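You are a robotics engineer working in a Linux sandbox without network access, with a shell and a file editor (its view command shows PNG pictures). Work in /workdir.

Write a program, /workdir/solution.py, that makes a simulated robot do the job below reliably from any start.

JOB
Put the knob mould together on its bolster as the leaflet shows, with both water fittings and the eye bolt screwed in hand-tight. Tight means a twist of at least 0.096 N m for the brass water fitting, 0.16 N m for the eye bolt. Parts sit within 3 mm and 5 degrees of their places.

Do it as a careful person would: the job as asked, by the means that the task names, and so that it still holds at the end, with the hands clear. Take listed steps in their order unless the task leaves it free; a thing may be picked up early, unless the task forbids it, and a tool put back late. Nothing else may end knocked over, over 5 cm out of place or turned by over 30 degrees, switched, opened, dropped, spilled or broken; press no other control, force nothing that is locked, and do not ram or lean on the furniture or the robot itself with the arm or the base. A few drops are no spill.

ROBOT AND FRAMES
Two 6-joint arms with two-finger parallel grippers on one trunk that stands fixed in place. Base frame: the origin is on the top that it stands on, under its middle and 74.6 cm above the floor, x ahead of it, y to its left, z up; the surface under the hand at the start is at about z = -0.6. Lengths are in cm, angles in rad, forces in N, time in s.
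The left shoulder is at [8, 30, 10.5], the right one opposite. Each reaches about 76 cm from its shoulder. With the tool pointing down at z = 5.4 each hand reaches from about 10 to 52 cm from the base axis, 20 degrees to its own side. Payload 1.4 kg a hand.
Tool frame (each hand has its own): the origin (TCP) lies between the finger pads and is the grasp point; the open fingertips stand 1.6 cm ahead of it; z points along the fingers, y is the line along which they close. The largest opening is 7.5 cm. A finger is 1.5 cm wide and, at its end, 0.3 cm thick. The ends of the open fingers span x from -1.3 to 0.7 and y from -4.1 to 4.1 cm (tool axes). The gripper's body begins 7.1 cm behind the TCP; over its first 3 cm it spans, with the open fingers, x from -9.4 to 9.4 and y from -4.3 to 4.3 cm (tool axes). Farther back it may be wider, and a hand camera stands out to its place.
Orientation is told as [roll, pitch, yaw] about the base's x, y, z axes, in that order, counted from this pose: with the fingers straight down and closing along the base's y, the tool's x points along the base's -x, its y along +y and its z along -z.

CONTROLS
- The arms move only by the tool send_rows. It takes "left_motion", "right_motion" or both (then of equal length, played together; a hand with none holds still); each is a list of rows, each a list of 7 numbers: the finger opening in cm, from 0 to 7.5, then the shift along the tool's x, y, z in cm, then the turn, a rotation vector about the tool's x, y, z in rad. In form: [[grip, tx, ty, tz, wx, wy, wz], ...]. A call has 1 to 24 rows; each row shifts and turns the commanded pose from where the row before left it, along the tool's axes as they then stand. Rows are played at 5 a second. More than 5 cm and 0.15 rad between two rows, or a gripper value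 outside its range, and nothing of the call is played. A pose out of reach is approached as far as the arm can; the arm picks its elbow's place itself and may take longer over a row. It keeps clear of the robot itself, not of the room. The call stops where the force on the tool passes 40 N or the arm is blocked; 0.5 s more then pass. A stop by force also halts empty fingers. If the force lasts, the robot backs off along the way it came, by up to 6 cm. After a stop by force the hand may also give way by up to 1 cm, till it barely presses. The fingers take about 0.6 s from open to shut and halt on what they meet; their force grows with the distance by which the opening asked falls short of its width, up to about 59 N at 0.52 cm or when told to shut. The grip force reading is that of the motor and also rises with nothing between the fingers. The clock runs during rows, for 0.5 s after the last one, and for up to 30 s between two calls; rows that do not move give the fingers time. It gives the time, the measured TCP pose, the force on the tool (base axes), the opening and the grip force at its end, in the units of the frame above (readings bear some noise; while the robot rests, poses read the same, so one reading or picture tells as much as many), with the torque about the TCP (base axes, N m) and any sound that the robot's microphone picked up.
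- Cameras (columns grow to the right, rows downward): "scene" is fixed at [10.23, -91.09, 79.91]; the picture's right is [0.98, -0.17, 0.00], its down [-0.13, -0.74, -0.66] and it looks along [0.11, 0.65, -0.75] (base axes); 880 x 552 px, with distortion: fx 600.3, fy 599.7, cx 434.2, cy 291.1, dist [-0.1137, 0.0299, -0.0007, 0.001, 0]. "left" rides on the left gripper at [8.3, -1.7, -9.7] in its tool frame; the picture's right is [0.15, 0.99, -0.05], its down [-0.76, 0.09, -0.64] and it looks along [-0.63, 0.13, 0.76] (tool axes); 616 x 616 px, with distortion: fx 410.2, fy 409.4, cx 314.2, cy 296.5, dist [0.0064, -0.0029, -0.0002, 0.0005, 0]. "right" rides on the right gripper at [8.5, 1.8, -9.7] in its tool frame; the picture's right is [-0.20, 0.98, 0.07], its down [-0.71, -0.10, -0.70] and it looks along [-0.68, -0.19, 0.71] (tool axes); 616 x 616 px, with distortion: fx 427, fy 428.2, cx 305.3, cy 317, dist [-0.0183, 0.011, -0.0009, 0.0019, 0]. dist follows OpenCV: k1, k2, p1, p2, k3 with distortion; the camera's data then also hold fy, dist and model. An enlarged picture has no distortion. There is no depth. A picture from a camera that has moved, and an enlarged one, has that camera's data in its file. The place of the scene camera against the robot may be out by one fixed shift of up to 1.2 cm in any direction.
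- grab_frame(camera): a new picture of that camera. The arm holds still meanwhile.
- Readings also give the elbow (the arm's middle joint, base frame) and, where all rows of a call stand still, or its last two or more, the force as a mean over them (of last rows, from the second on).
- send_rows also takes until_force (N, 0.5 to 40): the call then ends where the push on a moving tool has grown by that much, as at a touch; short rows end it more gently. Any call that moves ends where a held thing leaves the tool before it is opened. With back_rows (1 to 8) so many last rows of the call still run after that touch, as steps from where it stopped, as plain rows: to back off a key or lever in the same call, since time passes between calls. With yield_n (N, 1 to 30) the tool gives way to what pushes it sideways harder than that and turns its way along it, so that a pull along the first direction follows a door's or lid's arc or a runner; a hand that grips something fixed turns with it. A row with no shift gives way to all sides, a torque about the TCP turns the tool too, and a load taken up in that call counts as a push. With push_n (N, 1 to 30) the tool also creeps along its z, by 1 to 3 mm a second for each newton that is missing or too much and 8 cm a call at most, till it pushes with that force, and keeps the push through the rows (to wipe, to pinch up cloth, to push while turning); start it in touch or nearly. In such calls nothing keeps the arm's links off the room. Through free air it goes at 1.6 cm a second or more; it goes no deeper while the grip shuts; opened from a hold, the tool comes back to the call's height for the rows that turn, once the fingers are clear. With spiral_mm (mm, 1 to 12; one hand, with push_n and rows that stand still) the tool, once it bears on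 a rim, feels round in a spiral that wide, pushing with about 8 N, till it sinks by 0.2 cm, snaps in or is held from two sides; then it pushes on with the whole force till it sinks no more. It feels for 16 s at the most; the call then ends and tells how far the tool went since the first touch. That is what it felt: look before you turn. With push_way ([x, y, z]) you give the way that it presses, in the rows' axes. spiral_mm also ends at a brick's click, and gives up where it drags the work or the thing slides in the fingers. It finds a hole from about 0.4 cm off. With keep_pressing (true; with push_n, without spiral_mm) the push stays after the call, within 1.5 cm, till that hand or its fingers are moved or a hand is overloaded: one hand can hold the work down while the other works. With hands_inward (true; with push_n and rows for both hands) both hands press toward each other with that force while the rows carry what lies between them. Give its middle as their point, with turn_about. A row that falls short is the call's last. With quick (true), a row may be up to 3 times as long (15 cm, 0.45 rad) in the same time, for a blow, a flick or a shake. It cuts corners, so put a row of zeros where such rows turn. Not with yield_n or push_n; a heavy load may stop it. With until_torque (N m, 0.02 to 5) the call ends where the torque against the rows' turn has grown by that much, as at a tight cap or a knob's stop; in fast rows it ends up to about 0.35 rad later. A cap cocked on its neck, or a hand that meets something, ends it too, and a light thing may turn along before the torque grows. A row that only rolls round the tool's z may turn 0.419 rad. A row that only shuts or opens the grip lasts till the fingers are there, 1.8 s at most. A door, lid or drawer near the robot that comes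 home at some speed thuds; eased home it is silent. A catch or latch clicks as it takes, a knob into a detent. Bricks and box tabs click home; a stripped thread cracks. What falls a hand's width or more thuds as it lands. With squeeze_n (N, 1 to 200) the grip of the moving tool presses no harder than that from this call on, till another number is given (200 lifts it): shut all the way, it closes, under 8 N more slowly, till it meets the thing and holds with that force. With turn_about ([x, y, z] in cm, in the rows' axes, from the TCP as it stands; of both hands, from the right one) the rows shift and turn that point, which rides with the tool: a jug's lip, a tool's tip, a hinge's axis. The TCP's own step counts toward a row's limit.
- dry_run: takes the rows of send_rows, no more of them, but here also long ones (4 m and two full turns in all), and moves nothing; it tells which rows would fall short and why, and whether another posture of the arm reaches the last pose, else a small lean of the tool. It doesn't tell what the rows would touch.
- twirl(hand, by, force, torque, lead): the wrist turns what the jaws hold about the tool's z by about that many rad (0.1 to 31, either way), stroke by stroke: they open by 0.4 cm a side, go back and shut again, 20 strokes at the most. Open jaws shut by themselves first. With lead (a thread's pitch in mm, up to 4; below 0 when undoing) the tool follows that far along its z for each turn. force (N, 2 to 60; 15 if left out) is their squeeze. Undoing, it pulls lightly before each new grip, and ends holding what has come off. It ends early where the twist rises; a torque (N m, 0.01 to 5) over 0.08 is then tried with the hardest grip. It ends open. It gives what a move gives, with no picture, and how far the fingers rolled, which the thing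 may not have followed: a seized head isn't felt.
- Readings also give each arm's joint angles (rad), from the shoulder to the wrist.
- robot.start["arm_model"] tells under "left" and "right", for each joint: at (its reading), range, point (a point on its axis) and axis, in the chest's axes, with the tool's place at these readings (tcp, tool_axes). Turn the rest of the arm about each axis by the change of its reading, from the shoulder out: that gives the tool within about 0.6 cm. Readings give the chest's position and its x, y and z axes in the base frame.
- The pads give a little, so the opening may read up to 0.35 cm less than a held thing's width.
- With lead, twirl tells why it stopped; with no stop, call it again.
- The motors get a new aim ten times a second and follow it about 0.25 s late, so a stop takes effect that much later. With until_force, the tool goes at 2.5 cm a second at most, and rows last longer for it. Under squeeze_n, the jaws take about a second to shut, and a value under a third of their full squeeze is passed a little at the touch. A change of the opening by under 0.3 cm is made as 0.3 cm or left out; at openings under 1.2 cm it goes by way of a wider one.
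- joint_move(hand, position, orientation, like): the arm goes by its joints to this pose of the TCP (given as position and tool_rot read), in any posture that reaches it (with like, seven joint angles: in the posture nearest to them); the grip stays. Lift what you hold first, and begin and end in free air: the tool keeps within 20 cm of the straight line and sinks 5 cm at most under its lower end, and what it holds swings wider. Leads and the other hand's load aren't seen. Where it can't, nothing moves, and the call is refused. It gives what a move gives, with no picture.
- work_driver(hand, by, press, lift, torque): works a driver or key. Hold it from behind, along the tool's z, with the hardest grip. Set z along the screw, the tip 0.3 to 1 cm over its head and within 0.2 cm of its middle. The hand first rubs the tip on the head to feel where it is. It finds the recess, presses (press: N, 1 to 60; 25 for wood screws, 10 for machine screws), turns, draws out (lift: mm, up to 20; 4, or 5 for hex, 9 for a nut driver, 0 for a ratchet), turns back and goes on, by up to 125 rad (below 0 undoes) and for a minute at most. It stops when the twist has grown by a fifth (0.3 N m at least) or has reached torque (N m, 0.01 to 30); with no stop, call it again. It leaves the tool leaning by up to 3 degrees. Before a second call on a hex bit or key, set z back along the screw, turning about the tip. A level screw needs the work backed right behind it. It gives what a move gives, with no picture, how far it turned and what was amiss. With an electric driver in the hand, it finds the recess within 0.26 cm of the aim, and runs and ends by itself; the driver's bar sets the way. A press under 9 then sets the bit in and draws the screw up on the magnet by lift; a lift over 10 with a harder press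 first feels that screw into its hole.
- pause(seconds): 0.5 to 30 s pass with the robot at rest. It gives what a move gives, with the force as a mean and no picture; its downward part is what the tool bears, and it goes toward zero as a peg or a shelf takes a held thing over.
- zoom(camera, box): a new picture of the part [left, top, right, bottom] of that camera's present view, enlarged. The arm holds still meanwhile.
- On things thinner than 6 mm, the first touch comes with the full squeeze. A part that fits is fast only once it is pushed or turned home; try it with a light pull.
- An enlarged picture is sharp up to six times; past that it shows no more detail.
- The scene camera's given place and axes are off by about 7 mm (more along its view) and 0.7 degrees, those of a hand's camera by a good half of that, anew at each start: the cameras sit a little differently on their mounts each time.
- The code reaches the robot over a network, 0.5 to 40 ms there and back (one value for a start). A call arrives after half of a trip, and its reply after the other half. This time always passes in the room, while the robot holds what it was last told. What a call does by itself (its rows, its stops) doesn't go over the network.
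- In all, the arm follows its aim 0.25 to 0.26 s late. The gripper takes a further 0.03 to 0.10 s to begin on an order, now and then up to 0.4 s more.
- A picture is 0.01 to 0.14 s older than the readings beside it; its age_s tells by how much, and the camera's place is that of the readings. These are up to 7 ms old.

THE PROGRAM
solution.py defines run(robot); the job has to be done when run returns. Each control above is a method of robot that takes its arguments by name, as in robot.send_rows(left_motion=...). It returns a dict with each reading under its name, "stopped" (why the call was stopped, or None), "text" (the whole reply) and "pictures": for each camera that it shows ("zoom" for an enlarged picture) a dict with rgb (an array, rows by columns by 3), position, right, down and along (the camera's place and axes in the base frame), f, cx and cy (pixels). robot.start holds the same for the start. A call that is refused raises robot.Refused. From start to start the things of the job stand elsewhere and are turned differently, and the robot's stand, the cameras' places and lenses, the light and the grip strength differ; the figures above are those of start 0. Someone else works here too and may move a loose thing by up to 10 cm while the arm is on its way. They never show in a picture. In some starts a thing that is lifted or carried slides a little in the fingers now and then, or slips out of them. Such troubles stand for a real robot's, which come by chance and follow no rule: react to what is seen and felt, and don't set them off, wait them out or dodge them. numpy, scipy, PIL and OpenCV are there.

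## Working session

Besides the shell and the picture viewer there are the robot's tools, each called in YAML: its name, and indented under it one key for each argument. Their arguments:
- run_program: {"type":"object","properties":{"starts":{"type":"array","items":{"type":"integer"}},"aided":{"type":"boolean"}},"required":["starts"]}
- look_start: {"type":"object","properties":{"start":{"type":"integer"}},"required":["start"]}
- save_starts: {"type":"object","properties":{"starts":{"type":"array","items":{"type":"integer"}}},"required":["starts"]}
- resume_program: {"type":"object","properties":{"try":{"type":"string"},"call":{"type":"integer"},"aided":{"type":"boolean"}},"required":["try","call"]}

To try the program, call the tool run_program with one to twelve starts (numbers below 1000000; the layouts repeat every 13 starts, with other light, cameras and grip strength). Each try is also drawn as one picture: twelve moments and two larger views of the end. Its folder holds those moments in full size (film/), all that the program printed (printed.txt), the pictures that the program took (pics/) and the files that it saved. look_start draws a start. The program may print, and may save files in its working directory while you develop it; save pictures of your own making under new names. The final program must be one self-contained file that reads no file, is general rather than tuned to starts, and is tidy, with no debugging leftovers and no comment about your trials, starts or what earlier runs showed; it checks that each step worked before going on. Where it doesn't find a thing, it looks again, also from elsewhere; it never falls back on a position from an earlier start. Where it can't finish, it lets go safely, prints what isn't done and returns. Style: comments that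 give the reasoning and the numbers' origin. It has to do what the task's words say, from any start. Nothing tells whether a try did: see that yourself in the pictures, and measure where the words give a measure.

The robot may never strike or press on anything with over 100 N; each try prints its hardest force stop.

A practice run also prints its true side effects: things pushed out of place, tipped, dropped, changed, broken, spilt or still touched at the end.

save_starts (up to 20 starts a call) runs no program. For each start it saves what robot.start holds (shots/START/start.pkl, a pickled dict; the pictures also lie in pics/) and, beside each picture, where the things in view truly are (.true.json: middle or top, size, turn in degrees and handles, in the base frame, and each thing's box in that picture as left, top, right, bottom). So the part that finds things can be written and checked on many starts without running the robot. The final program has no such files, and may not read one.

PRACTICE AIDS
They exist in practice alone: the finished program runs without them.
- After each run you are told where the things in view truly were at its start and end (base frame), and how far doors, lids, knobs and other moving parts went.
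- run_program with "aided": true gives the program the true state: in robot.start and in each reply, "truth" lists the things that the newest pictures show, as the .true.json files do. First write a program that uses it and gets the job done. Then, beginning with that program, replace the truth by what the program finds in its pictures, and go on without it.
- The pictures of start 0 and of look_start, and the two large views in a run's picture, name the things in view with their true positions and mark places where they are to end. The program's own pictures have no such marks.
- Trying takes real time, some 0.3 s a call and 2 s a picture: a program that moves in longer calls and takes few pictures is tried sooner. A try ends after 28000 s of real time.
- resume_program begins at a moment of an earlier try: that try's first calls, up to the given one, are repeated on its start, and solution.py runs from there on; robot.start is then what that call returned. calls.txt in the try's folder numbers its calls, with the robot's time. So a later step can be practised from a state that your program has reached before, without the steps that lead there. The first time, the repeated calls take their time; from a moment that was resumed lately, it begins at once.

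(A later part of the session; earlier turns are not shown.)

```bash
cd /workdir && wc -l src/*.py && cat src/60_bench.py
```

```text
  108 src/00_head.py
  122 src/10_shape.py
  219 src/20_parts.py
  223 src/30_view.py
   79 src/40_kin.py
  156 src/50_arm.py
  370 src/60_bench.py
  375 src/70_job.py
 1652 total
# ------------------------------------------------------------------------------------- bench

# Places to look from: radius and bearing about the arm's foot, height, and the hand's turn from
# looking outward.  Turned aside, the camera sees what lies close to the arm's foot.
LOOKOUTS = [(23, -1.4, 16, 1.4), (23, -1.0, 16, 1.4), (25, -1.1, 15.5, 0), (25, -0.55, 15.5, 0),
            (25, 0, 15.5, 0), (25, 0.55, 15.5, 0), (25, 1.1, 15.5, 0), (33, 0.7, 14, 0)]

# Poses over the bolster (x, y, z, turn, lean), spread so that every joint's error shows.
GAUGE_POSES = [(0, -2, 11, 0, 0), (0, 2, 5, 0, 0), (2, 0, 9, 1.4, 0), (0, 0, 5, 1.2, 0.2), (-2, 0, 9, -1.3, 0),
               (-1, -3, 6, -0.6, 0.25), (-5, -5.2, 4, 0, 0), (5, -5.2, 4, 0, 0), (0, -6, 11, 0, 0)]

REACH = 60                          # leaning, the hand gets down to the table this far from the arm's foot
MAP = 121                           # cells along a side of the table's map, 1 cm each
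SURE = 0.3                          # a thing that is there shows 0.4 to 0.8 of its edges; chance gives 0.2


def guesses_near(thing, guess):
    """The ways round in which a nearly symmetric thing could be taken to stand like that."""
    return [guess, guess @ at(yaw=thing.period / 2)] if thing.period > ROUND * DEG else [guess]


class Bench:
    """What is known of the things on the bench, and the looking that it comes from."""

    def __init__(self, arm):
        self.arm, self.kin = arm, arm.kin
        self.views, self.holders = [], []
        self.parts = make_kit(1.0)[0]
        self.cells = square(MAP, 1.0) + (*self.kin.foot, 0)     # a map of the table about the arm
        self.mat = np.zeros(MAP * MAP, bool)                    # where the bare mat was seen
        self.covered = np.zeros(MAP * MAP, bool)                # where something unknown was seen
        self.strangers = np.zeros((0, 3))                       # points on those unknown things

    # ---- gauging the arm

    def view_from(self, frame, around=None, radius=0.0):
        with suppress(Trouble):     # where the hand falls short, the picture from there serves as well
            self.arm.swing(self.arm.within_reach(frame))
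        return self.arm.look(around, radius)

    def look_from(self, lookouts):
        return [self.view_from(hand_at(self.kin.polar(radius, bearing, z), bearing + turn))
                for radius, bearing, z, turn in lookouts]

    def survey(self):
        bearing = self.kin.bearing(self.arm.tool[:3, 3])
        self.arm.swing(hand_at(self.kin.polar(25, bearing, 15), bearing))
        self.views = self.look_from(LOOKOUTS)
        self.calibrate()
        self.parts, self.holders = make_kit(self.scale)
        self.cells[:, 2] = self.table
        self.find_parts()

    def spot_bolster(self, view):
        shape = bolster_shape()
        guesses = outline_matches(view, shape, 3.0, np.arange(-180, 180, 5) * DEG, 4)
        return best(fit([view], shape, guess, [1.5, 1.5, 2, 0.08, 0.08, 0.1], 0.8) for guess in guesses)

    def calibrate(self):
        arm = self.arm
        rough, share, _ = best(self.spot_bolster(view) for view in self.views)
        if share < 0.35:
            raise Trouble("the bolster was not found")
        gauges = []
        for x, y, z, turn, lean in GAUGE_POSES:
            point = carry(at(*rough[:3, 3], yaw_of(rough)), (x, y, z))
            target = hand_at(point, self.kin.bearing(point) + turn, lean)
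            if self.kin.reaches(target):
                gauges.append(self.view_from(target))
        self.views += gauges
        self.find_mount()
        self.bolster, self.scale, sightings = rough, 1.0, []
        for view in gauges:
            view.eye = self.kin.forward(view.joints) @ arm.mount
            seen = inv(view.eye) @ self.bolster
            seen[:3, 3] /= self.scale
            found = fit([view], bolster_shape(), view.eye @ seen, [1, 1, 1, 0.05, 0.05, 0.05], 0.6)
            if found[1] < 0.45:
                found = best([found, self.spot_bolster(view)])
            if found[1] > 0.35:
                sightings.append((view.joints, inv(view.eye) @ found[0]))
                self.adjust(sightings)
        if len(sightings) < 5:
            raise Trouble("the bolster was not seen well enough to gauge the arm by it")
        for view in self.views:
            view.eye = self.kin.forward(view.joints) @ arm.mount
        self.table = self.bolster[2, 3] - BOLSTER_HEIGHT * self.scale
        self.mould = Thing("bolster", bolster_shape(), self.scale, 360)      # its shape grows with each part
        self.mould.seen_at(self.bolster)

    def find_mount(self):
        """Finds where the camera truly sits on the hand: in the mean of many pictures only the
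        fingers stay sharp."""
        arm = self.arm
        arm.lens.image, arm.lens.eye = sum(view.image for view in self.views) / len(self.views), arm.told_mount
        guesses = [at(*shift) for shift in np.vstack([np.zeros(3), 0.5 * np.eye(3), -0.5 * np.eye(3)])]
        shift, share, _ = best(fit([arm.lens], finger_outline(WIDE), guess, [0.5] * 3 + [0.003] * 3, 0.8)
                               for guess in guesses)
        if share > 0.4:
            arm.mount = inv(shift) @ arm.told_mount
        for view in self.views:
            view.hand = arm.hand()

    def adjust(self, sightings):
        """Finds the arm's errors, the kit's size and the bolster's pose that explain all sightings."""
        usual = np.r_[0, 0.02, np.zeros(11), -0.02]      # the arm sags at the shoulder, its foot leans back
        spread = np.r_[0.004, 0.03, [0.05] * 4, [0.1] * 3, [0.006] * 3, 0.01, 0.008]
        noise = np.r_[[0.06] * 3, [0.004] * 3]      # mostly the joints' play

        def misfit(values):
            self.bolster, self.scale, self.kin.errors = at(*values[:4]), values[4], usual + values[5:] * spread
            misses = [values[5:], [(self.scale - 1) / 0.05]]
            for joints, seen in sightings:
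                seen = seen.copy()
                seen[:3, 3] *= self.scale           # a larger bolster looks the same from farther off
                misses.append(gap(self.bolster, self.kin.forward(joints) @ self.arm.mount @ seen) / noise)
            return np.concatenate(misses)

        first = np.r_[self.bolster[:3, 3], yaw_of(self.bolster), self.scale, (self.kin.errors - usual) / spread]
        misfit(least_squares(misfit, first, method="lm", xtol=1e-5).x)

    # ---- what stands where

    def things(self, but=None):
        """Everything whose place is known; mounted parts count as the mould."""
        loose = [part for part in self.parts if not part.done]
        return [thing for thing in [self.mould] + self.holders + loose if not thing.lost and thing is not but]

    def screens(self, but=None):
        """What may hide a thing, set a little low so that it does not hide what stands on it."""
        return [(thing.shape, raised(thing.pose, -0.12)) for thing in self.things(but)]

    def obstacles(self, but=None):
        return np.vstack([carry(thing.pose, thing.shape.edges[::2, :3]) for thing in self.things(but)] + [self.strangers])

    def chart(self, views):
        """Brings the map up to date.  What covers the mat and is not known, as the crates and the
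        leaflet, is taken to be 8 cm high and to overhang by 1 cm, as the near crates do."""
        seen, bare = np.zeros((2, MAP * MAP), bool)
        for view in views:
            shown = view.shows(self.cells, self.screens()) & (norm(self.cells - view.eye[:3, 3]) < 50)
            seen |= shown
            bare |= shown & view.on_mat(self.cells)
        self.mat = np.where(seen, bare, self.mat)
        self.covered = np.where(seen, ~bare, self.covered)
        solid = cv2.erode(self.covered.reshape(MAP, MAP).astype(np.uint8), np.ones((3, 3)))     # not the mat's stains
        rim = self.cells[(cv2.dilate(solid, np.ones((5, 5))) > solid).ravel()]
        self.strangers = np.vstack([rim + (0, 0, z) for z in (2, 5, 8)])

    def clearest(self, views, thing, frame, count):
        """The few views that show the most of a thing that stands there."""
        points = carry(frame, thing.middle) + (0, 0, 0.3 * thing.height) + square(4, 0.6 * thing.radius)
        screens = self.screens(thing)
        merit = [view.shows(points, screens).mean() ** 2 * view.pixels_per_cm(frame[:3, 3]) for view in views]
        return [views[i] for i in np.argsort(merit)[::-1][:count] if merit[i] > max(2, 0.5 * max(merit))]

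    def ground(self, points, but=None):
        """The height of the level top under each point: the table's, or that of a large block."""
        heights = np.full(len(points), self.table)
        for thing in self.things(but):
            local = carry(inv(thing.pose), points)[:, :2]
            for corners in thing.shape.corners:
                low, high = corners.min(0), corners.max(0)
                if high[0] - low[0] > 8:
                    over = ((local > low[:2]) & (local < high[:2])).all(1)
                    heights[over] = np.maximum(heights[over], thing.pose[2, 3] + high[2])
        return heights

    def scan(self, thing, views, about, within):
        """The likeliest poses of a thing within so many cm of a point, on the mat or on a block."""
        slop = thing.radius / 10
        side = min(12 * 1.4 * slop, 8)
        tiles, shifts = square(int(2 * within / side) + 2, side), square(12, side / 12)
        bare, found = self.cells[self.mat], []
        for tile in tiles[norm(tiles) < within + 0.71 * side] + (*about[:2], self.table):
            heights = self.ground(tile + 2 * shifts, thing)
            # The parts' pictures on the leaflet have no mat around them.
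            if heights.max() == self.table and (norm(bare - tile) < side + 1).sum() < 0.3 * (side + 1) ** 2:
                continue
            for height in np.unique(heights) if thing.fallen else [self.table]:
                chosen = self.clearest(views, thing, at(*tile[:2], height), 2)
                middles = shifts + (*tile[:2], height + 1)
                if not (chosen and all(view.sample(view.fresh, view.project(middles)).any() for view in chosen)):
                    continue
                for rest in thing.rests[:None if thing.fallen else 1]:
                    for yaw in np.arange(0, (thing.period if abs(rest[2, 2]) > 0.99 else 2 * PI) - 0.15, 0.2):
                        frame = at(*tile[:2], height, yaw) @ rest
                        scores = np.mean([view.likeness(thing.shape.seen_from(carry(inv(frame), view.eye[:3, 3])),
                                                        frame, shifts, slop) for view in chosen], axis=0)
                        found.append((scores.max(), at(*shifts[scores.argmax()]) @ frame))
        poses, middles = [], np.zeros((0, 3))
        for _, frame in sorted(found, key=lambda match: -match[0])[:1000]:
            middle = carry(frame, thing.middle)
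            if (norm(middles - middle) < thing.radius).sum() < 2 + 6 * thing.fallen and self.vacant(thing, frame):
                poses.append(frame)
                middles = np.vstack([middles, middle])
        return poses[:10 + 14 * thing.fallen]

    def vacant(self, thing, frame):
        middle = carry(frame, [thing.middle])
        return all(other.shape.distance(carry(inv(other.pose), middle)) > 0.3 for other in self.things(thing))

    def recognise(self, thing, views, guess):
        """The pose near a guess at which these views show the thing, and how plainly."""
        chosen, screens = self.clearest(views, thing, guess, 3), self.screens(thing)

        def judge(what, near, reach):
            fits = [best(track(view, what.shape, start, square(11, 0.16), thing.spread(), screens, reach)
                         for start in guesses_near(what, near)) for view in chosen]
            top = best(fits)[0]
            return top, np.mean([found[1] * (norm(found[0][:3, 2] - top[:3, 2]) < 0.2) for found in fits])

        if not chosen:
            return guess, 0.0
        frame, share = judge(thing, guess, max(0.25, thing.radius / 10))
        if share > SURE / 3:        # what one view has found helps the others
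            frame, share = judge(thing, frame, 0.25)
        if isinstance(thing, Holder) and share > SURE:      # any block looks like a holder, but for what stands in it
            thing.seen_at(frame)
            first = thing.parts[0]
            share = min(share, max((self.recognise(first, views, slot)[1] for slot in self.slots(first)), default=0))
        if thing.twin and not thing.fallen and judge(thing.twin, frame, 0.25)[1] > share:
            return frame, 0.0
        others = [carry(part.pose, part.middle) for part in self.parts if part is not thing and not part.lost]
        return frame, share * all(norm(carry(frame, thing.middle) - other) > 0.9 for other in others)

    def novel(self, thing, frame, views):
        """Whether a thing that stands so would be where these views show a change."""
        points, screens = carry(frame, thing.shape.edges[::5, :3]), self.screens(thing)
        fresh = np.concatenate([view.sample(view.fresh, view.project(points[view.shows(points, screens)])) for view in views])
        return fresh.sum() >= 0.7 * len(fresh)

    def candidates(self, thing, views, guesses, least=SURE, compared=()):
        """The different places near these poses where a thing may be, the plainest first."""
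        kept = []
        for frame, share in sorted((self.recognise(thing, views, guess) for guess in guesses), key=lambda one: -one[1]):
            apart = all(norm(carry(frame - other, thing.middle)) > thing.radius for other in kept)
            if share > least and apart and self.novel(thing, frame, compared or views):
                kept.append(frame)
        return kept

    def search(self, thing, views, guesses, compared=()):
        """Seeks a thing near these poses.  Tells whether it was found."""
        found = self.candidates(thing, views, guesses, SURE, compared)
        thing.lost = True
        if found:
            thing.seen_at(found[0])
        return bool(found)

    def slots(self, part):
        """The poses in which a part may stand in its holder."""
        taken = np.array([other.pose[:2, 3] for other in self.things(part)])
        poses = [holder.pose @ at(*slot[:2], part.stands) for holder in self.holders
                 if part in holder.parts for slot in holder.slots]
        return [frame for frame in poses if norm(taken - frame[:2, 3]).min() > 1.5]

    def find_parts(self):
        """The large things first, as a corner of one may pass for a small one."""
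        self.chart(self.views)
        loose = [part for part in self.parts if not part.stands]
        for thing in sorted(self.holders + loose, key=lambda one: -one.radius):
            if not self.search(thing, self.views, self.scan(thing, self.views, self.kin.foot, REACH)):
                self.locate(thing)
        for holder in self.holders:
            for part in holder.parts:
                if not self.search(part, self.views, self.slots(part)):
                    self.locate(part)
        self.covered[:] = False
        self.chart(self.views)

    def look_over(self, point, size):
        """Three pictures from different sides of the ball of that radius about a point."""
        radius, bearing, views = np.clip(self.kin.radius(point) - 1, 20, 33), self.kin.bearing(point), []
        for aside in (-0.13, 0, 0.13):
            over = self.kin.polar(radius, np.clip(bearing + aside, -1.7, 1.2), 13)
            turn = wrap(np.arctan2(*(point - over)[1::-1]) - bearing)
            views.append(self.view_from(hand_at(over, bearing + np.clip(turn, -1.7, 1.7)), point, size))
        return views

    def rounds(self, thing):
        """Ever new sets of pictures to seek a thing in, each with the middle and radius of the search."""
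        if thing.home is not None:      # what has changed since the survey shows where it went
            views = [self.view_from(self.kin.forward(old.joints)) for old in self.views[:len(LOOKOUTS)]]
            for view, old in zip(views, self.views):
                view.compare(old, carry(thing.home, 1.1 * thing.corners))
            yield views, self.kin.foot, REACH
            last = np.r_[thing.pose[:2, 3], self.table]
            yield self.look_over(last, 14), last, 14
        farther = [(radius + 5, bearing + 0.1, z - 2, turn) for radius, bearing, z, turn in LOOKOUTS]
        yield self.look_from(farther), self.kin.foot, REACH

    def locate(self, thing):
        """Looks for a thing anew, and then closely at the likeliest places."""
        self.arm.grip = WIDE
        self.arm.rise(max(0, self.table + 12 - self.arm.aimed[2, 3]), 1.5)
        for views, about, within in self.rounds(thing):
            guesses = self.slots(thing) + self.scan(thing, views, about, within)
            if thing.fallen:
                guesses += [self.mould.pose @ raised(at(*thing.seat, turn), z)
                            for z in np.arange(0, thing.depth + 0.3, 0.6) for turn in np.arange(0, thing.period, PI / 6)]
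            for frame in self.candidates(thing, views, guesses, SURE / 2)[:3]:
                middle = carry(frame, thing.middle)
                close = self.look_over(middle, thing.radius + 2.5)
                if self.search(thing, close, [frame] + self.scan(thing, close, middle, 1), views):
                    self.chart(views)
                    return
        raise Lost(f"the {thing.name} was not found")

    # ---- looking closely

    def refind(self, part):
        """Looks closely at a part that stands about where it was."""
        view, screens = self.arm.look(carry(part.pose, part.middle), part.radius + 1.5), self.screens(part)
        frame, share, _ = best(track(view, part.shape, guess, square(15, 0.14), part.spread(), screens)
                               for guess in guesses_near(part, part.pose))
        rival = 0
        if part.twin and not part.fallen:
            rival = best(fit([view], part.twin.shape, guess, [0.1] * 3 + part.spread()[3:], 0.2, screens)
                         for guess in guesses_near(part.twin, frame))[1]
        if share < max(SURE, rival):
            part.lost = True
            raise Trouble("it is not where it was seen")
        # Seen from above, what a part lies on tells its distance better than its size does.
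        corners, sight = carry(frame, part.corners), unit(frame[:3, 3] - view.eye[:3, 3])
        aloft = (corners[:, 2] - self.ground(corners, part)).min()
        if tilt_of(frame) > 0.5 and abs(aloft) < 0.7 and sight[2] < -0.6:
            frame = at(*-aloft * sight / sight[2]) @ frame
        part.seen_at(frame)

    def refind_mould(self):
        """Measures the mould from where the hand is, so that the arm's last errors cancel."""
        frame, share, _ = track(self.arm.look(), self.mould.shape, self.mould.pose, square(9, 0.2),
                                [0.3, 0.3, 0.3, 0.01, 0.01, 0.02], self.screens(self.mould))
        if share < 0.8 * SURE:
            raise Trouble("the bolster is not where it was")
        self.mould.pose = frame

    def proud(self, part):
        """How far a part is above its seat; endless if it is not over it."""
        miss = (inv(self.mould.pose) @ part.pose)[:3, 3] - part.seat
        return miss[2] if norm(miss[:2]) < 1 and tilt_of(part.pose) < 0.3 else np.inf

    def started(self, part):
        return self.proud(part) < part.depth - part.bite

    def gauge_in_seat(self, part):
        """Measures how deep and which way round a part stands in its seat.  Tells whether it is there."""
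        was = inv(self.mould.pose) @ part.pose
        self.refind_mould()
        guess = self.mould.pose @ at(*part.seat[:2], was[2, 3], yaw_of(was))
        view = self.arm.look(carry(guess, part.middle), part.radius + 1.5)
        shifts = np.arange(-part.depth, part.depth, 0.1)[:, None] * (0, 0, 1)
        turns = (0, -0.3, 0.3) if part.twist else (0,)      # the fingers may have slipped round it
        for play in (0.02, 0.15):       # the less it may be off to the side, the surer is its height
            spread = [play, play, 0.3, play / 5, play / 5, 0.2]
            frame, share, _ = best(track(view, part.shape, guess @ at(yaw=turn), shifts, spread, self.screens(part))
                                   for turn in turns)
            if share > 1.3 * SURE:
                break
        if share > SURE:
            part.pose = frame
        return share > SURE

    def take_in(self, part):
        """Counts a seated part to the mould."""
        seated = inv(self.mould.pose) @ part.pose
        self.mould.shape.add(part.shape, at(*part.seat, yaw_of(seated)))
        part.done = True
```

```bash
cd /workdir && sed -n 1,420p src/70_job.py
```

```text
# --------------------------------------------------------------------------------------- job
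# The arm is a spring: upright, it presses with 6 to 9 N for each cm by which the command leads
# the tool.  Sideways it is six times softer, so the chamfers guide a part the last millimetre.

# Where to try a hole next, from where the camera sees it.  The chamfers catch 0.17 cm or more.
PECKS = [(0, 0), (0, 0), (0, 0.15), (0, -0.15), (0.15, 0), (-0.15, 0)]

PITCH = 0.1                         # of the threads
FULL = 200                          # a squeeze_n that leaves the gripper its whole force
TOUCH = 15                          # N; the joints' friction alone changes the reading by less
HOPELESS = 100                      # the cost of a pose in which the hand's body touches something


def aslant(tool):
    """Whether the hand leans so far that it can only start a part, and has to take it anew then."""
    return tilt_of(tool @ DOWN) > 0.45


def opening_for(part, width):
    """How far to open the fingers round a part.  A fallen one may lie close to something."""
    return min(width + (0.9 if part.fallen else 1.6), WIDE)


class Job:
    def __init__(self, robot):
        self.arm = Arm(robot)
        self.kin = self.arm.kin
        self.bench = Bench(self.arm)
        self.load = None            # the part in the fingers
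        self.held = None            # its pose in the tool's frame
        self.pull = 27.0            # N on a part that sticks; the pads slide at 25 to 40 N

    # ---- getting about

    def travel(self, target):
        """Up, over everything that stands on the way, and down to the target."""
        arm, kin, table = self.arm, self.kin, self.bench.table
        ends = [arm.aimed, target]
        radii = [kin.radius(end[:3, 3]) for end in ends]
        bearings = [kin.bearing(end[:3, 3]) for end in ends]
        # The leaflet and the crates stand farther out than 32 cm; within 18 the hand has no room to turn.
        inner = np.clip(radii, 18, 32) if norm(gap(*ends) * (1, 1, 0, 9, 9, 9)) > 4 else radii
        corners = [(radii[0], bearings[0]), (inner[0], bearings[0]), (inner[1], bearings[1]), (radii[1], bearings[1])]
        route = np.array([kin.polar(*spot, 0)[:2] for a, b in zip(corners, corners[1:]) for spot in np.linspace(a, b, 25)])
        lowest = np.vstack([FINGERTIPS, carry(self.held, self.load.corners)]) if self.load else FINGERTIPS
        hang = max((-lowest @ end[2, :3]).max() for end in ends)
        points = self.bench.obstacles(self.load)
        aside = norm(points[:, None, :2] - route).min(1) - max(4.5, norm(lowest[:, :2]).max()) - 1
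        # Beside the route things may stand higher, as the hand widens upward at 45 degrees for 6 cm.
        tops = (points[:, 2] - np.clip(aside, 0, 6))[aside < 10]
        level = tops.max(initial=table + 4.5) + 1.2 + hang
        if any(aslant(end) for end in ends):
            level = max(level, table + 11.5)
        stops = []
        for (radius, bearing), end in zip(corners, np.repeat(ends, 2, axis=0)):
            end[:3, 3] = kin.polar(radius, bearing, max(level, end[2, 3]))
            stops.append(arm.within_reach(end))
        stops.append(arm.within_reach(target))
        for stop in stops:
            if norm(gap(arm.aimed, stop)) > 0.01:
                arm.swing(stop)

    def cost(self, frame, fingers, part, obstacles):
        """How awkward it is to have the hand there: for the wrist's turn, and for want of room."""
        joints = self.kin.inverse(frame)
        if self.kin.slack(joints) < 0.05 or not self.kin.reaches(raised(frame, 2.5)):
            return np.inf
        near, rooms = obstacles[norm(obstacles - frame[:3, 3]) < 20], []
        for shape, points in ((BULK, near), (fingers, near[near[:, 2] > carry(frame, FINGERTIPS)[:, 2].min()])):
            corners = carry(frame, np.vstack(shape.corners))
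            rooms += [shape.distance(carry(inv(frame), points)), (corners[:, 2] - self.bench.ground(corners, part)).min()]
        body, beside, below = min(rooms[:2]), rooms[2], rooms[3]
        touching = HOPELESS * (body < 0.3) + 0.6 * HOPELESS * (beside < 0.2 or below < -0.2)
        return 0.3 * joints[5] ** 2 + 3 * max(0, 1.5 - min(body, beside)) ** 2 + touching

    def seat_for(self, part, held, width):
        """The cost and the pose on the bolster of the best way round to put in a part held so."""
        obstacles, fingers = self.bench.obstacles(part), fingers_shape(width + 0.8)
        seats = [at(*part.seat, turn) for turn in part.turns]
        short = (part.depth - 2 * part.bite) * aslant(inv(held))
        costs = [self.cost(raised(self.bench.mould.pose @ seat @ inv(held), short), fingers, part, obstacles)
                 for seat in seats]
        return min(costs), seats[np.argmin(costs)]

    def grasp_for(self, part, failed):
        """The best pose of the tool in the part's frame, and the width that the fingers meet.
        It keeps away from the grasps that have failed."""
        obstacles, choices = self.bench.obstacles(part), []
        for grasp, width in part.grasps():
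            if tilt_of(part.pose @ grasp @ DOWN) < 1.1:
                cost = self.cost(part.pose @ grasp, fingers_shape(opening_for(part, width)), part, obstacles)
                cost += (20 if part.twist else 5) * tilt_of(grasp @ DOWN)
                cost += sum(10 * max(0, 1 - norm(gap(grasp, other)[3:])) for other in failed)
                choices.append((cost, grasp, width))
        least, choice = np.inf, None
        for cost, grasp, width in sorted(choices, key=lambda one: one[0]):
            if cost < least and not self.bench.started(part):
                cost += min(self.seat_for(part, inv(grasp), width)[0], HOPELESS / 2)
            if cost < least:
                least, choice = cost, (grasp, width)
        if choice is None:
            raise Trouble("it is out of reach")
        return choice

    # ---- picking up

    def take(self, part, failed):
        """Goes to a part, with two more looks on the way down, and grips it."""
        arm, bench = self.arm, self.bench
        grasp, width = self.grasp_for(part, failed)
        over = carry(part.pose, part.corners)[:, 2].max() + 0.6 + TIP - (part.pose @ grasp)[2, 3]
        arm.grip = WIDE
        self.travel(raised(part.pose @ grasp, over + 2))
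        bench.refind(part)
        arm.grip = opening_for(part, width)
        arm.slide(arm.within_reach(raised(part.pose @ grasp, over)), 0.7, until_force=TOUCH)
        arm.settle(arm.aimed, 0.25, 2)
        bench.refind(part)
        failed.append(grasp)
        arm.slide(raised(part.pose @ grasp, 0.2), 0.6, until_force=TOUCH)
        if not (arm.settle(part.pose @ grasp, 0.07) and self.grip(part, width, FULL)):
            raise Trouble("the fingers did not get hold of it")
        failed.pop()

    def grip(self, part, width, squeeze):
        """Shuts the fingers.  Tells whether they met the width that they should."""
        arm = self.arm
        self.held = inv(arm.tool) @ part.pose
        self.held[1, 3] -= carry(self.held, part.middle)[1]     # shutting draws it to the middle
        arm.fingers(0, squeeze_n=squeeze)
        if abs(arm.opening + 0.08 - width) < 0.35:      # the pads give a little
            self.load = part
        return self.load is part

    def lift(self):
        """Lifts the load clear of its holder.  A pillar may sit very tight there, and then gives
        way only to a steady pull, by about 2 mm a minute."""
        arm, slid = self.arm, 0.0
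        clear = arm.tool[2, 3] + 2.8
        for _ in range(300):
            before = arm.tool[2, 3]
            left, spare = clear + slid - before, self.pull + arm.force[2]
            if left < 0:
                return
            if spare > 3 and gap(arm.tool, arm.aimed)[2] < 5.5:
                arm.rise(min(spare / 10, max(left + 0.6, 1)), 0.5)
            else:
                arm.wait(10)
            rose = arm.tool[2, 3] - before
            if rose > 0.15 and arm.force[2] < -15 and spare < 12:       # too fast for the pillar: the pads slid
                self.held, slid, self.pull = at(z=rose) @ self.held, slid + rose, max(self.pull - 1.5, 18)
            if slid > 1.5:
                break
        self.let_go()
        raise Trouble("it has not come free yet")

    def regard(self):
        """Measures how the load sits in the fingers, in which it may have slid."""
        arm, part = self.arm, self.load
        self.follow()
        view = arm.look(carry(arm.tool @ self.held, part.middle), part.radius + 1.2)
        shifts = square(17, 0.14)[:, [0, 2, 1]] @ arm.tool[:3, :3].T
        for most in (0, 0.3, 1.5):
            turned = [pose((0, 0, 1), (0, turn, 0)) @ at(z=-1) @ self.held for turn in np.arange(-most, most + 0.01, 0.15)]
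            frame, share, _ = best(track(view, part.shape, arm.tool @ held, shifts, [0.2, 0.2, 0.2, 0.04, 0.04, 0.05])
                                   for held in turned + guesses_near(part, self.held)[1:] * (most > 0))
            if share > (SURE if most else 1.5 * SURE):
                break
        if share < 0.7 * SURE:      # the opening tells that something is there
            raise Trouble("it is not seen in the fingers")
        self.held = inv(arm.tool) @ frame
        self.follow()

    def follow(self):
        if self.arm.opening < 0.3:
            raise Trouble("it slipped out of the fingers")
        self.load.pose = self.arm.tool @ self.held

    # ---- putting in

    def lower(self, target, most):
        """Lowers the load upright towards that pose, till the command leads it by most() cm."""
        arm = self.arm
        slack = gap(arm.aimed, arm.tool)[2]         # what its weight and the friction take
        for _ in range(50):
            self.follow()
            level = raised(target, self.load.pose[2, 3] - target[2, 3]) @ inv(self.held)
            lead = gap(level, arm.aimed)
            push = -lead[2] - min(slack, 0.2)
            if push > most() or arm.force[2] > 31:
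                return
            step = 0.2 if most() < 1 else 0.4
            lead = np.clip(lead + 0.5 * gap(arm.tool, level), -MOST_LEAD, MOST_LEAD)
            lead[2] = gap(level, arm.aimed)[2] - step
            arm.slide(nudged(level, lead), 0.2)

    def start(self, part, seat):
        """Brings the load over its seat and lowers it till it has gone in a little."""
        arm, bench = self.arm, self.bench

        def goal(height, x=0.0, y=0.0):
            return bench.mould.pose @ at(x, y, part.depth + height) @ seat @ inv(self.held)

        self.travel(goal(1.5))
        for number, aside in enumerate(PECKS):
            self.regard()
            bench.refind_mould()
            arm.slide(goal(0.7), 0.5)
            arm.settle(goal(0.5), 0.1)
            self.regard()
            bench.refind_mould()
            arm.settle(goal(0.2, *aside), 0.05)
            most = part.push if part.twist else min(part.push + 0.6 * number, 4)
            self.lower(goal(0, *aside) @ self.held, lambda: most * (part.twist > 0 or not bench.started(part)))
            if bench.started(part):
                return
            arm.slide(goal(0.9), 0.5)
        raise Trouble("it did not go in")

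    def push_home(self, part):
        """Pushes with about 15 N at the bottom, and with up to 30 N where a tight fit holds it back."""
        bench = self.bench
        yaw = yaw_of(inv(bench.mould.pose) @ part.pose)
        yaw -= wrap(yaw, part.period) if part.period > 1 else 0
        self.lower(bench.mould.pose @ at(*part.seat, yaw), lambda: 2 if bench.proud(part) < 0.1 else 4.5)

    def screw(self, part):
        """Runs a started thread down stroke by stroke, with a light grip and push."""
        arm, bench = self.arm, self.bench
        for _ in range(36):         # the threads take up to 5 turns, and a stroke makes 60 to 180 degrees
            if tilt_of(arm.tool @ DOWN) < 0.06:
                stroke = max(arm.roll_room(1) - 0.1, 0)
                if arm.roll(stroke, PITCH, until_torque=0.08, squeeze_n=15) and self.tighten(part):
                    return
            self.release(2 * part.girth + 1.2)
            arm.roll(-part.period * np.floor(arm.roll_room(-1) / part.period))
            if not bench.gauge_in_seat(part):
                raise Trouble("it left its thread")
            back = wrap(yaw_of(part.pose) - yaw_of(arm.tool), part.period)
            back -= part.period * (back > arm.roll_room(-1))
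            target = hand_at(carry(part.pose, (0, 0, part.tips + TIP)), yaw_of(arm.tool) + back)
            if abs(back) > 0.1:
                arm.roll(-back)
            if not (arm.settle(target, 0.1, 4) and self.grip(part, part.grips[0][1], 15)):
                raise Trouble("the fingers did not get hold of it again")
            arm.rise(-0.3)
        raise Trouble("it did not get tight")

    def tighten(self, part):
        """Turns on in small steps with the full grip.  Tells whether the thread got tight."""
        arm, readings = self.arm, []
        arm.fingers(0, squeeze_n=FULL)
        room = arm.roll_room(1)
        while room > 0.02:
            step = 0.035 if max(readings, default=0) < 2 * part.twist else 0.015
            arm.roll(step)
            room -= step
            readings.append(arm.torque[2])
            # The reading holds up to 0.1 N m of the wrist's own friction, hence the wide margin.
            if len(readings) > 1 and min(readings[-2:]) > 1.7 * part.twist + 0.1:
                return True
            if len(readings) > 3 and np.mean(readings[-3:]) < 0.07:
                break
        return False

    # ---- letting go

    def release(self, opening):
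        """Takes the push off the load, which now stands by itself, and opens."""
        arm = self.arm
        self.follow()
        self.load = None
        arm.slide(arm.tool, 0.7)
        arm.fingers(opening)

    def let_go(self):
        arm, part = self.arm, self.load
        self.release(arm.opening + 0.9)
        arm.rise(carry(part.pose, part.corners)[:, 2].max() + 1 + TIP - arm.tool[2, 3])
        arm.fingers(WIDE)

    def set_down(self):
        """Stands the load on a free spot of the mat.  If the hand cannot lean so far, it lays it
        there lengthwise across the arm: so it can be taken from either end."""
        bench, part = self.bench, self.load
        obstacles, fingers = bench.obstacles(part), fingers_shape(WIDE)
        taken = np.vstack([obstacles, bench.cells[~bench.mat]])[:, :2]
        spots = [self.kin.polar(radius, bearing, bench.table) for radius in range(20, 34, 2)
                 for bearing in np.arange(-1.4, 1.0, 0.08)]
        spot = max(spots, key=lambda one: norm(taken - one[:2]).min())
        poses = [at(*spot, yaw) for yaw in np.arange(0, 2 * PI, 0.3)]
        if part.waist:
            down, along = -part.rests[1][2], self.held[2]
            lying = part.rests[1] @ at(yaw=np.arctan2(down[1], down[0]) - np.arctan2(along[1], along[0]))
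            poses += [at(*spot, self.kin.bearing(spot) + turn) @ lying for turn in (PI / 2, -PI / 2)]
        target = min(poses, key=lambda one: self.cost(one @ inv(self.held), fingers, part, obstacles) + 20 * tilt_of(one))
        self.travel(raised(target, 1.5) @ inv(self.held))
        self.lower(target, lambda: 0.7)
        part.fallen = True
        self.let_go()

    def back_off(self, part):
        """After trouble: keeps hold of a load that would fall, else gets the hand clear."""
        arm = self.arm
        if self.load and arm.opening > 0.3:
            self.follow()
            if self.bench.started(part):
                self.let_go()
            return
        if self.load:
            part.pose, self.load = arm.tool @ self.held, None
            part.lost = part.fallen = True
        arm.fingers(max(arm.opening + 0.9, 2 * part.girth + 1))
        arm.rise(max(0, self.bench.table + 11 - arm.aimed[2, 3]))
        arm.fingers(WIDE)

    # ---- one step of the leaflet

    def mount(self, part):
        """Goes on from wherever the part is, till the camera shows it seated."""
        bench, failed = self.bench, []
        for _ in range(12):
            try:
                if part.lost:
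                    bench.locate(part)
                if not self.load:
                    self.take(part, failed)
                if not bench.started(part):
                    self.lift()
                    self.regard()
                    cost, seat = self.seat_for(part, self.held, self.arm.opening)
                    if cost >= HOPELESS:
                        self.set_down()
                        continue
                    self.start(part, seat)
                home = not aslant(self.arm.tool)
                if home and part.twist:
                    self.screw(part)
                elif home:
                    self.push_home(part)
                self.let_go()
                part.lost = part.fallen = not bench.gauge_in_seat(part)
                if home and not part.lost and bench.proud(part) < 0.2:
                    bench.take_in(part)
                    return
            except Lost:
                raise
            except Trouble as trouble:
                print(f"The {part.name}: {trouble}.")
                with suppress(Trouble):
                    self.back_off(part)
        raise Trouble(f"the {part.name} could not be seated")

    def withdraw(self):
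        arm = self.arm
        if self.load:
            self.set_down()
        bearing = self.kin.bearing(arm.tool[:3, 3])
        arm.rise(max(0, 13 - arm.aimed[2, 3]), 1.5)
        arm.swing(arm.within_reach(hand_at(self.kin.polar(20, bearing, 16), bearing)))


def run(robot):
    job = Job(robot)
    try:
        job.bench.survey()
        for part in job.bench.parts:
            job.mount(part)
        print("The mould is put together.")
    except (Trouble, robot.Refused) as trouble:
        print(f"Stopped: {trouble}.  Not done:", ", ".join(part.name for part in job.bench.parts if not part.done))
    try:
        job.withdraw()
    except (Trouble, robot.Refused) as trouble:
        print(f"The hand could not be drawn back: {trouble}.")
```

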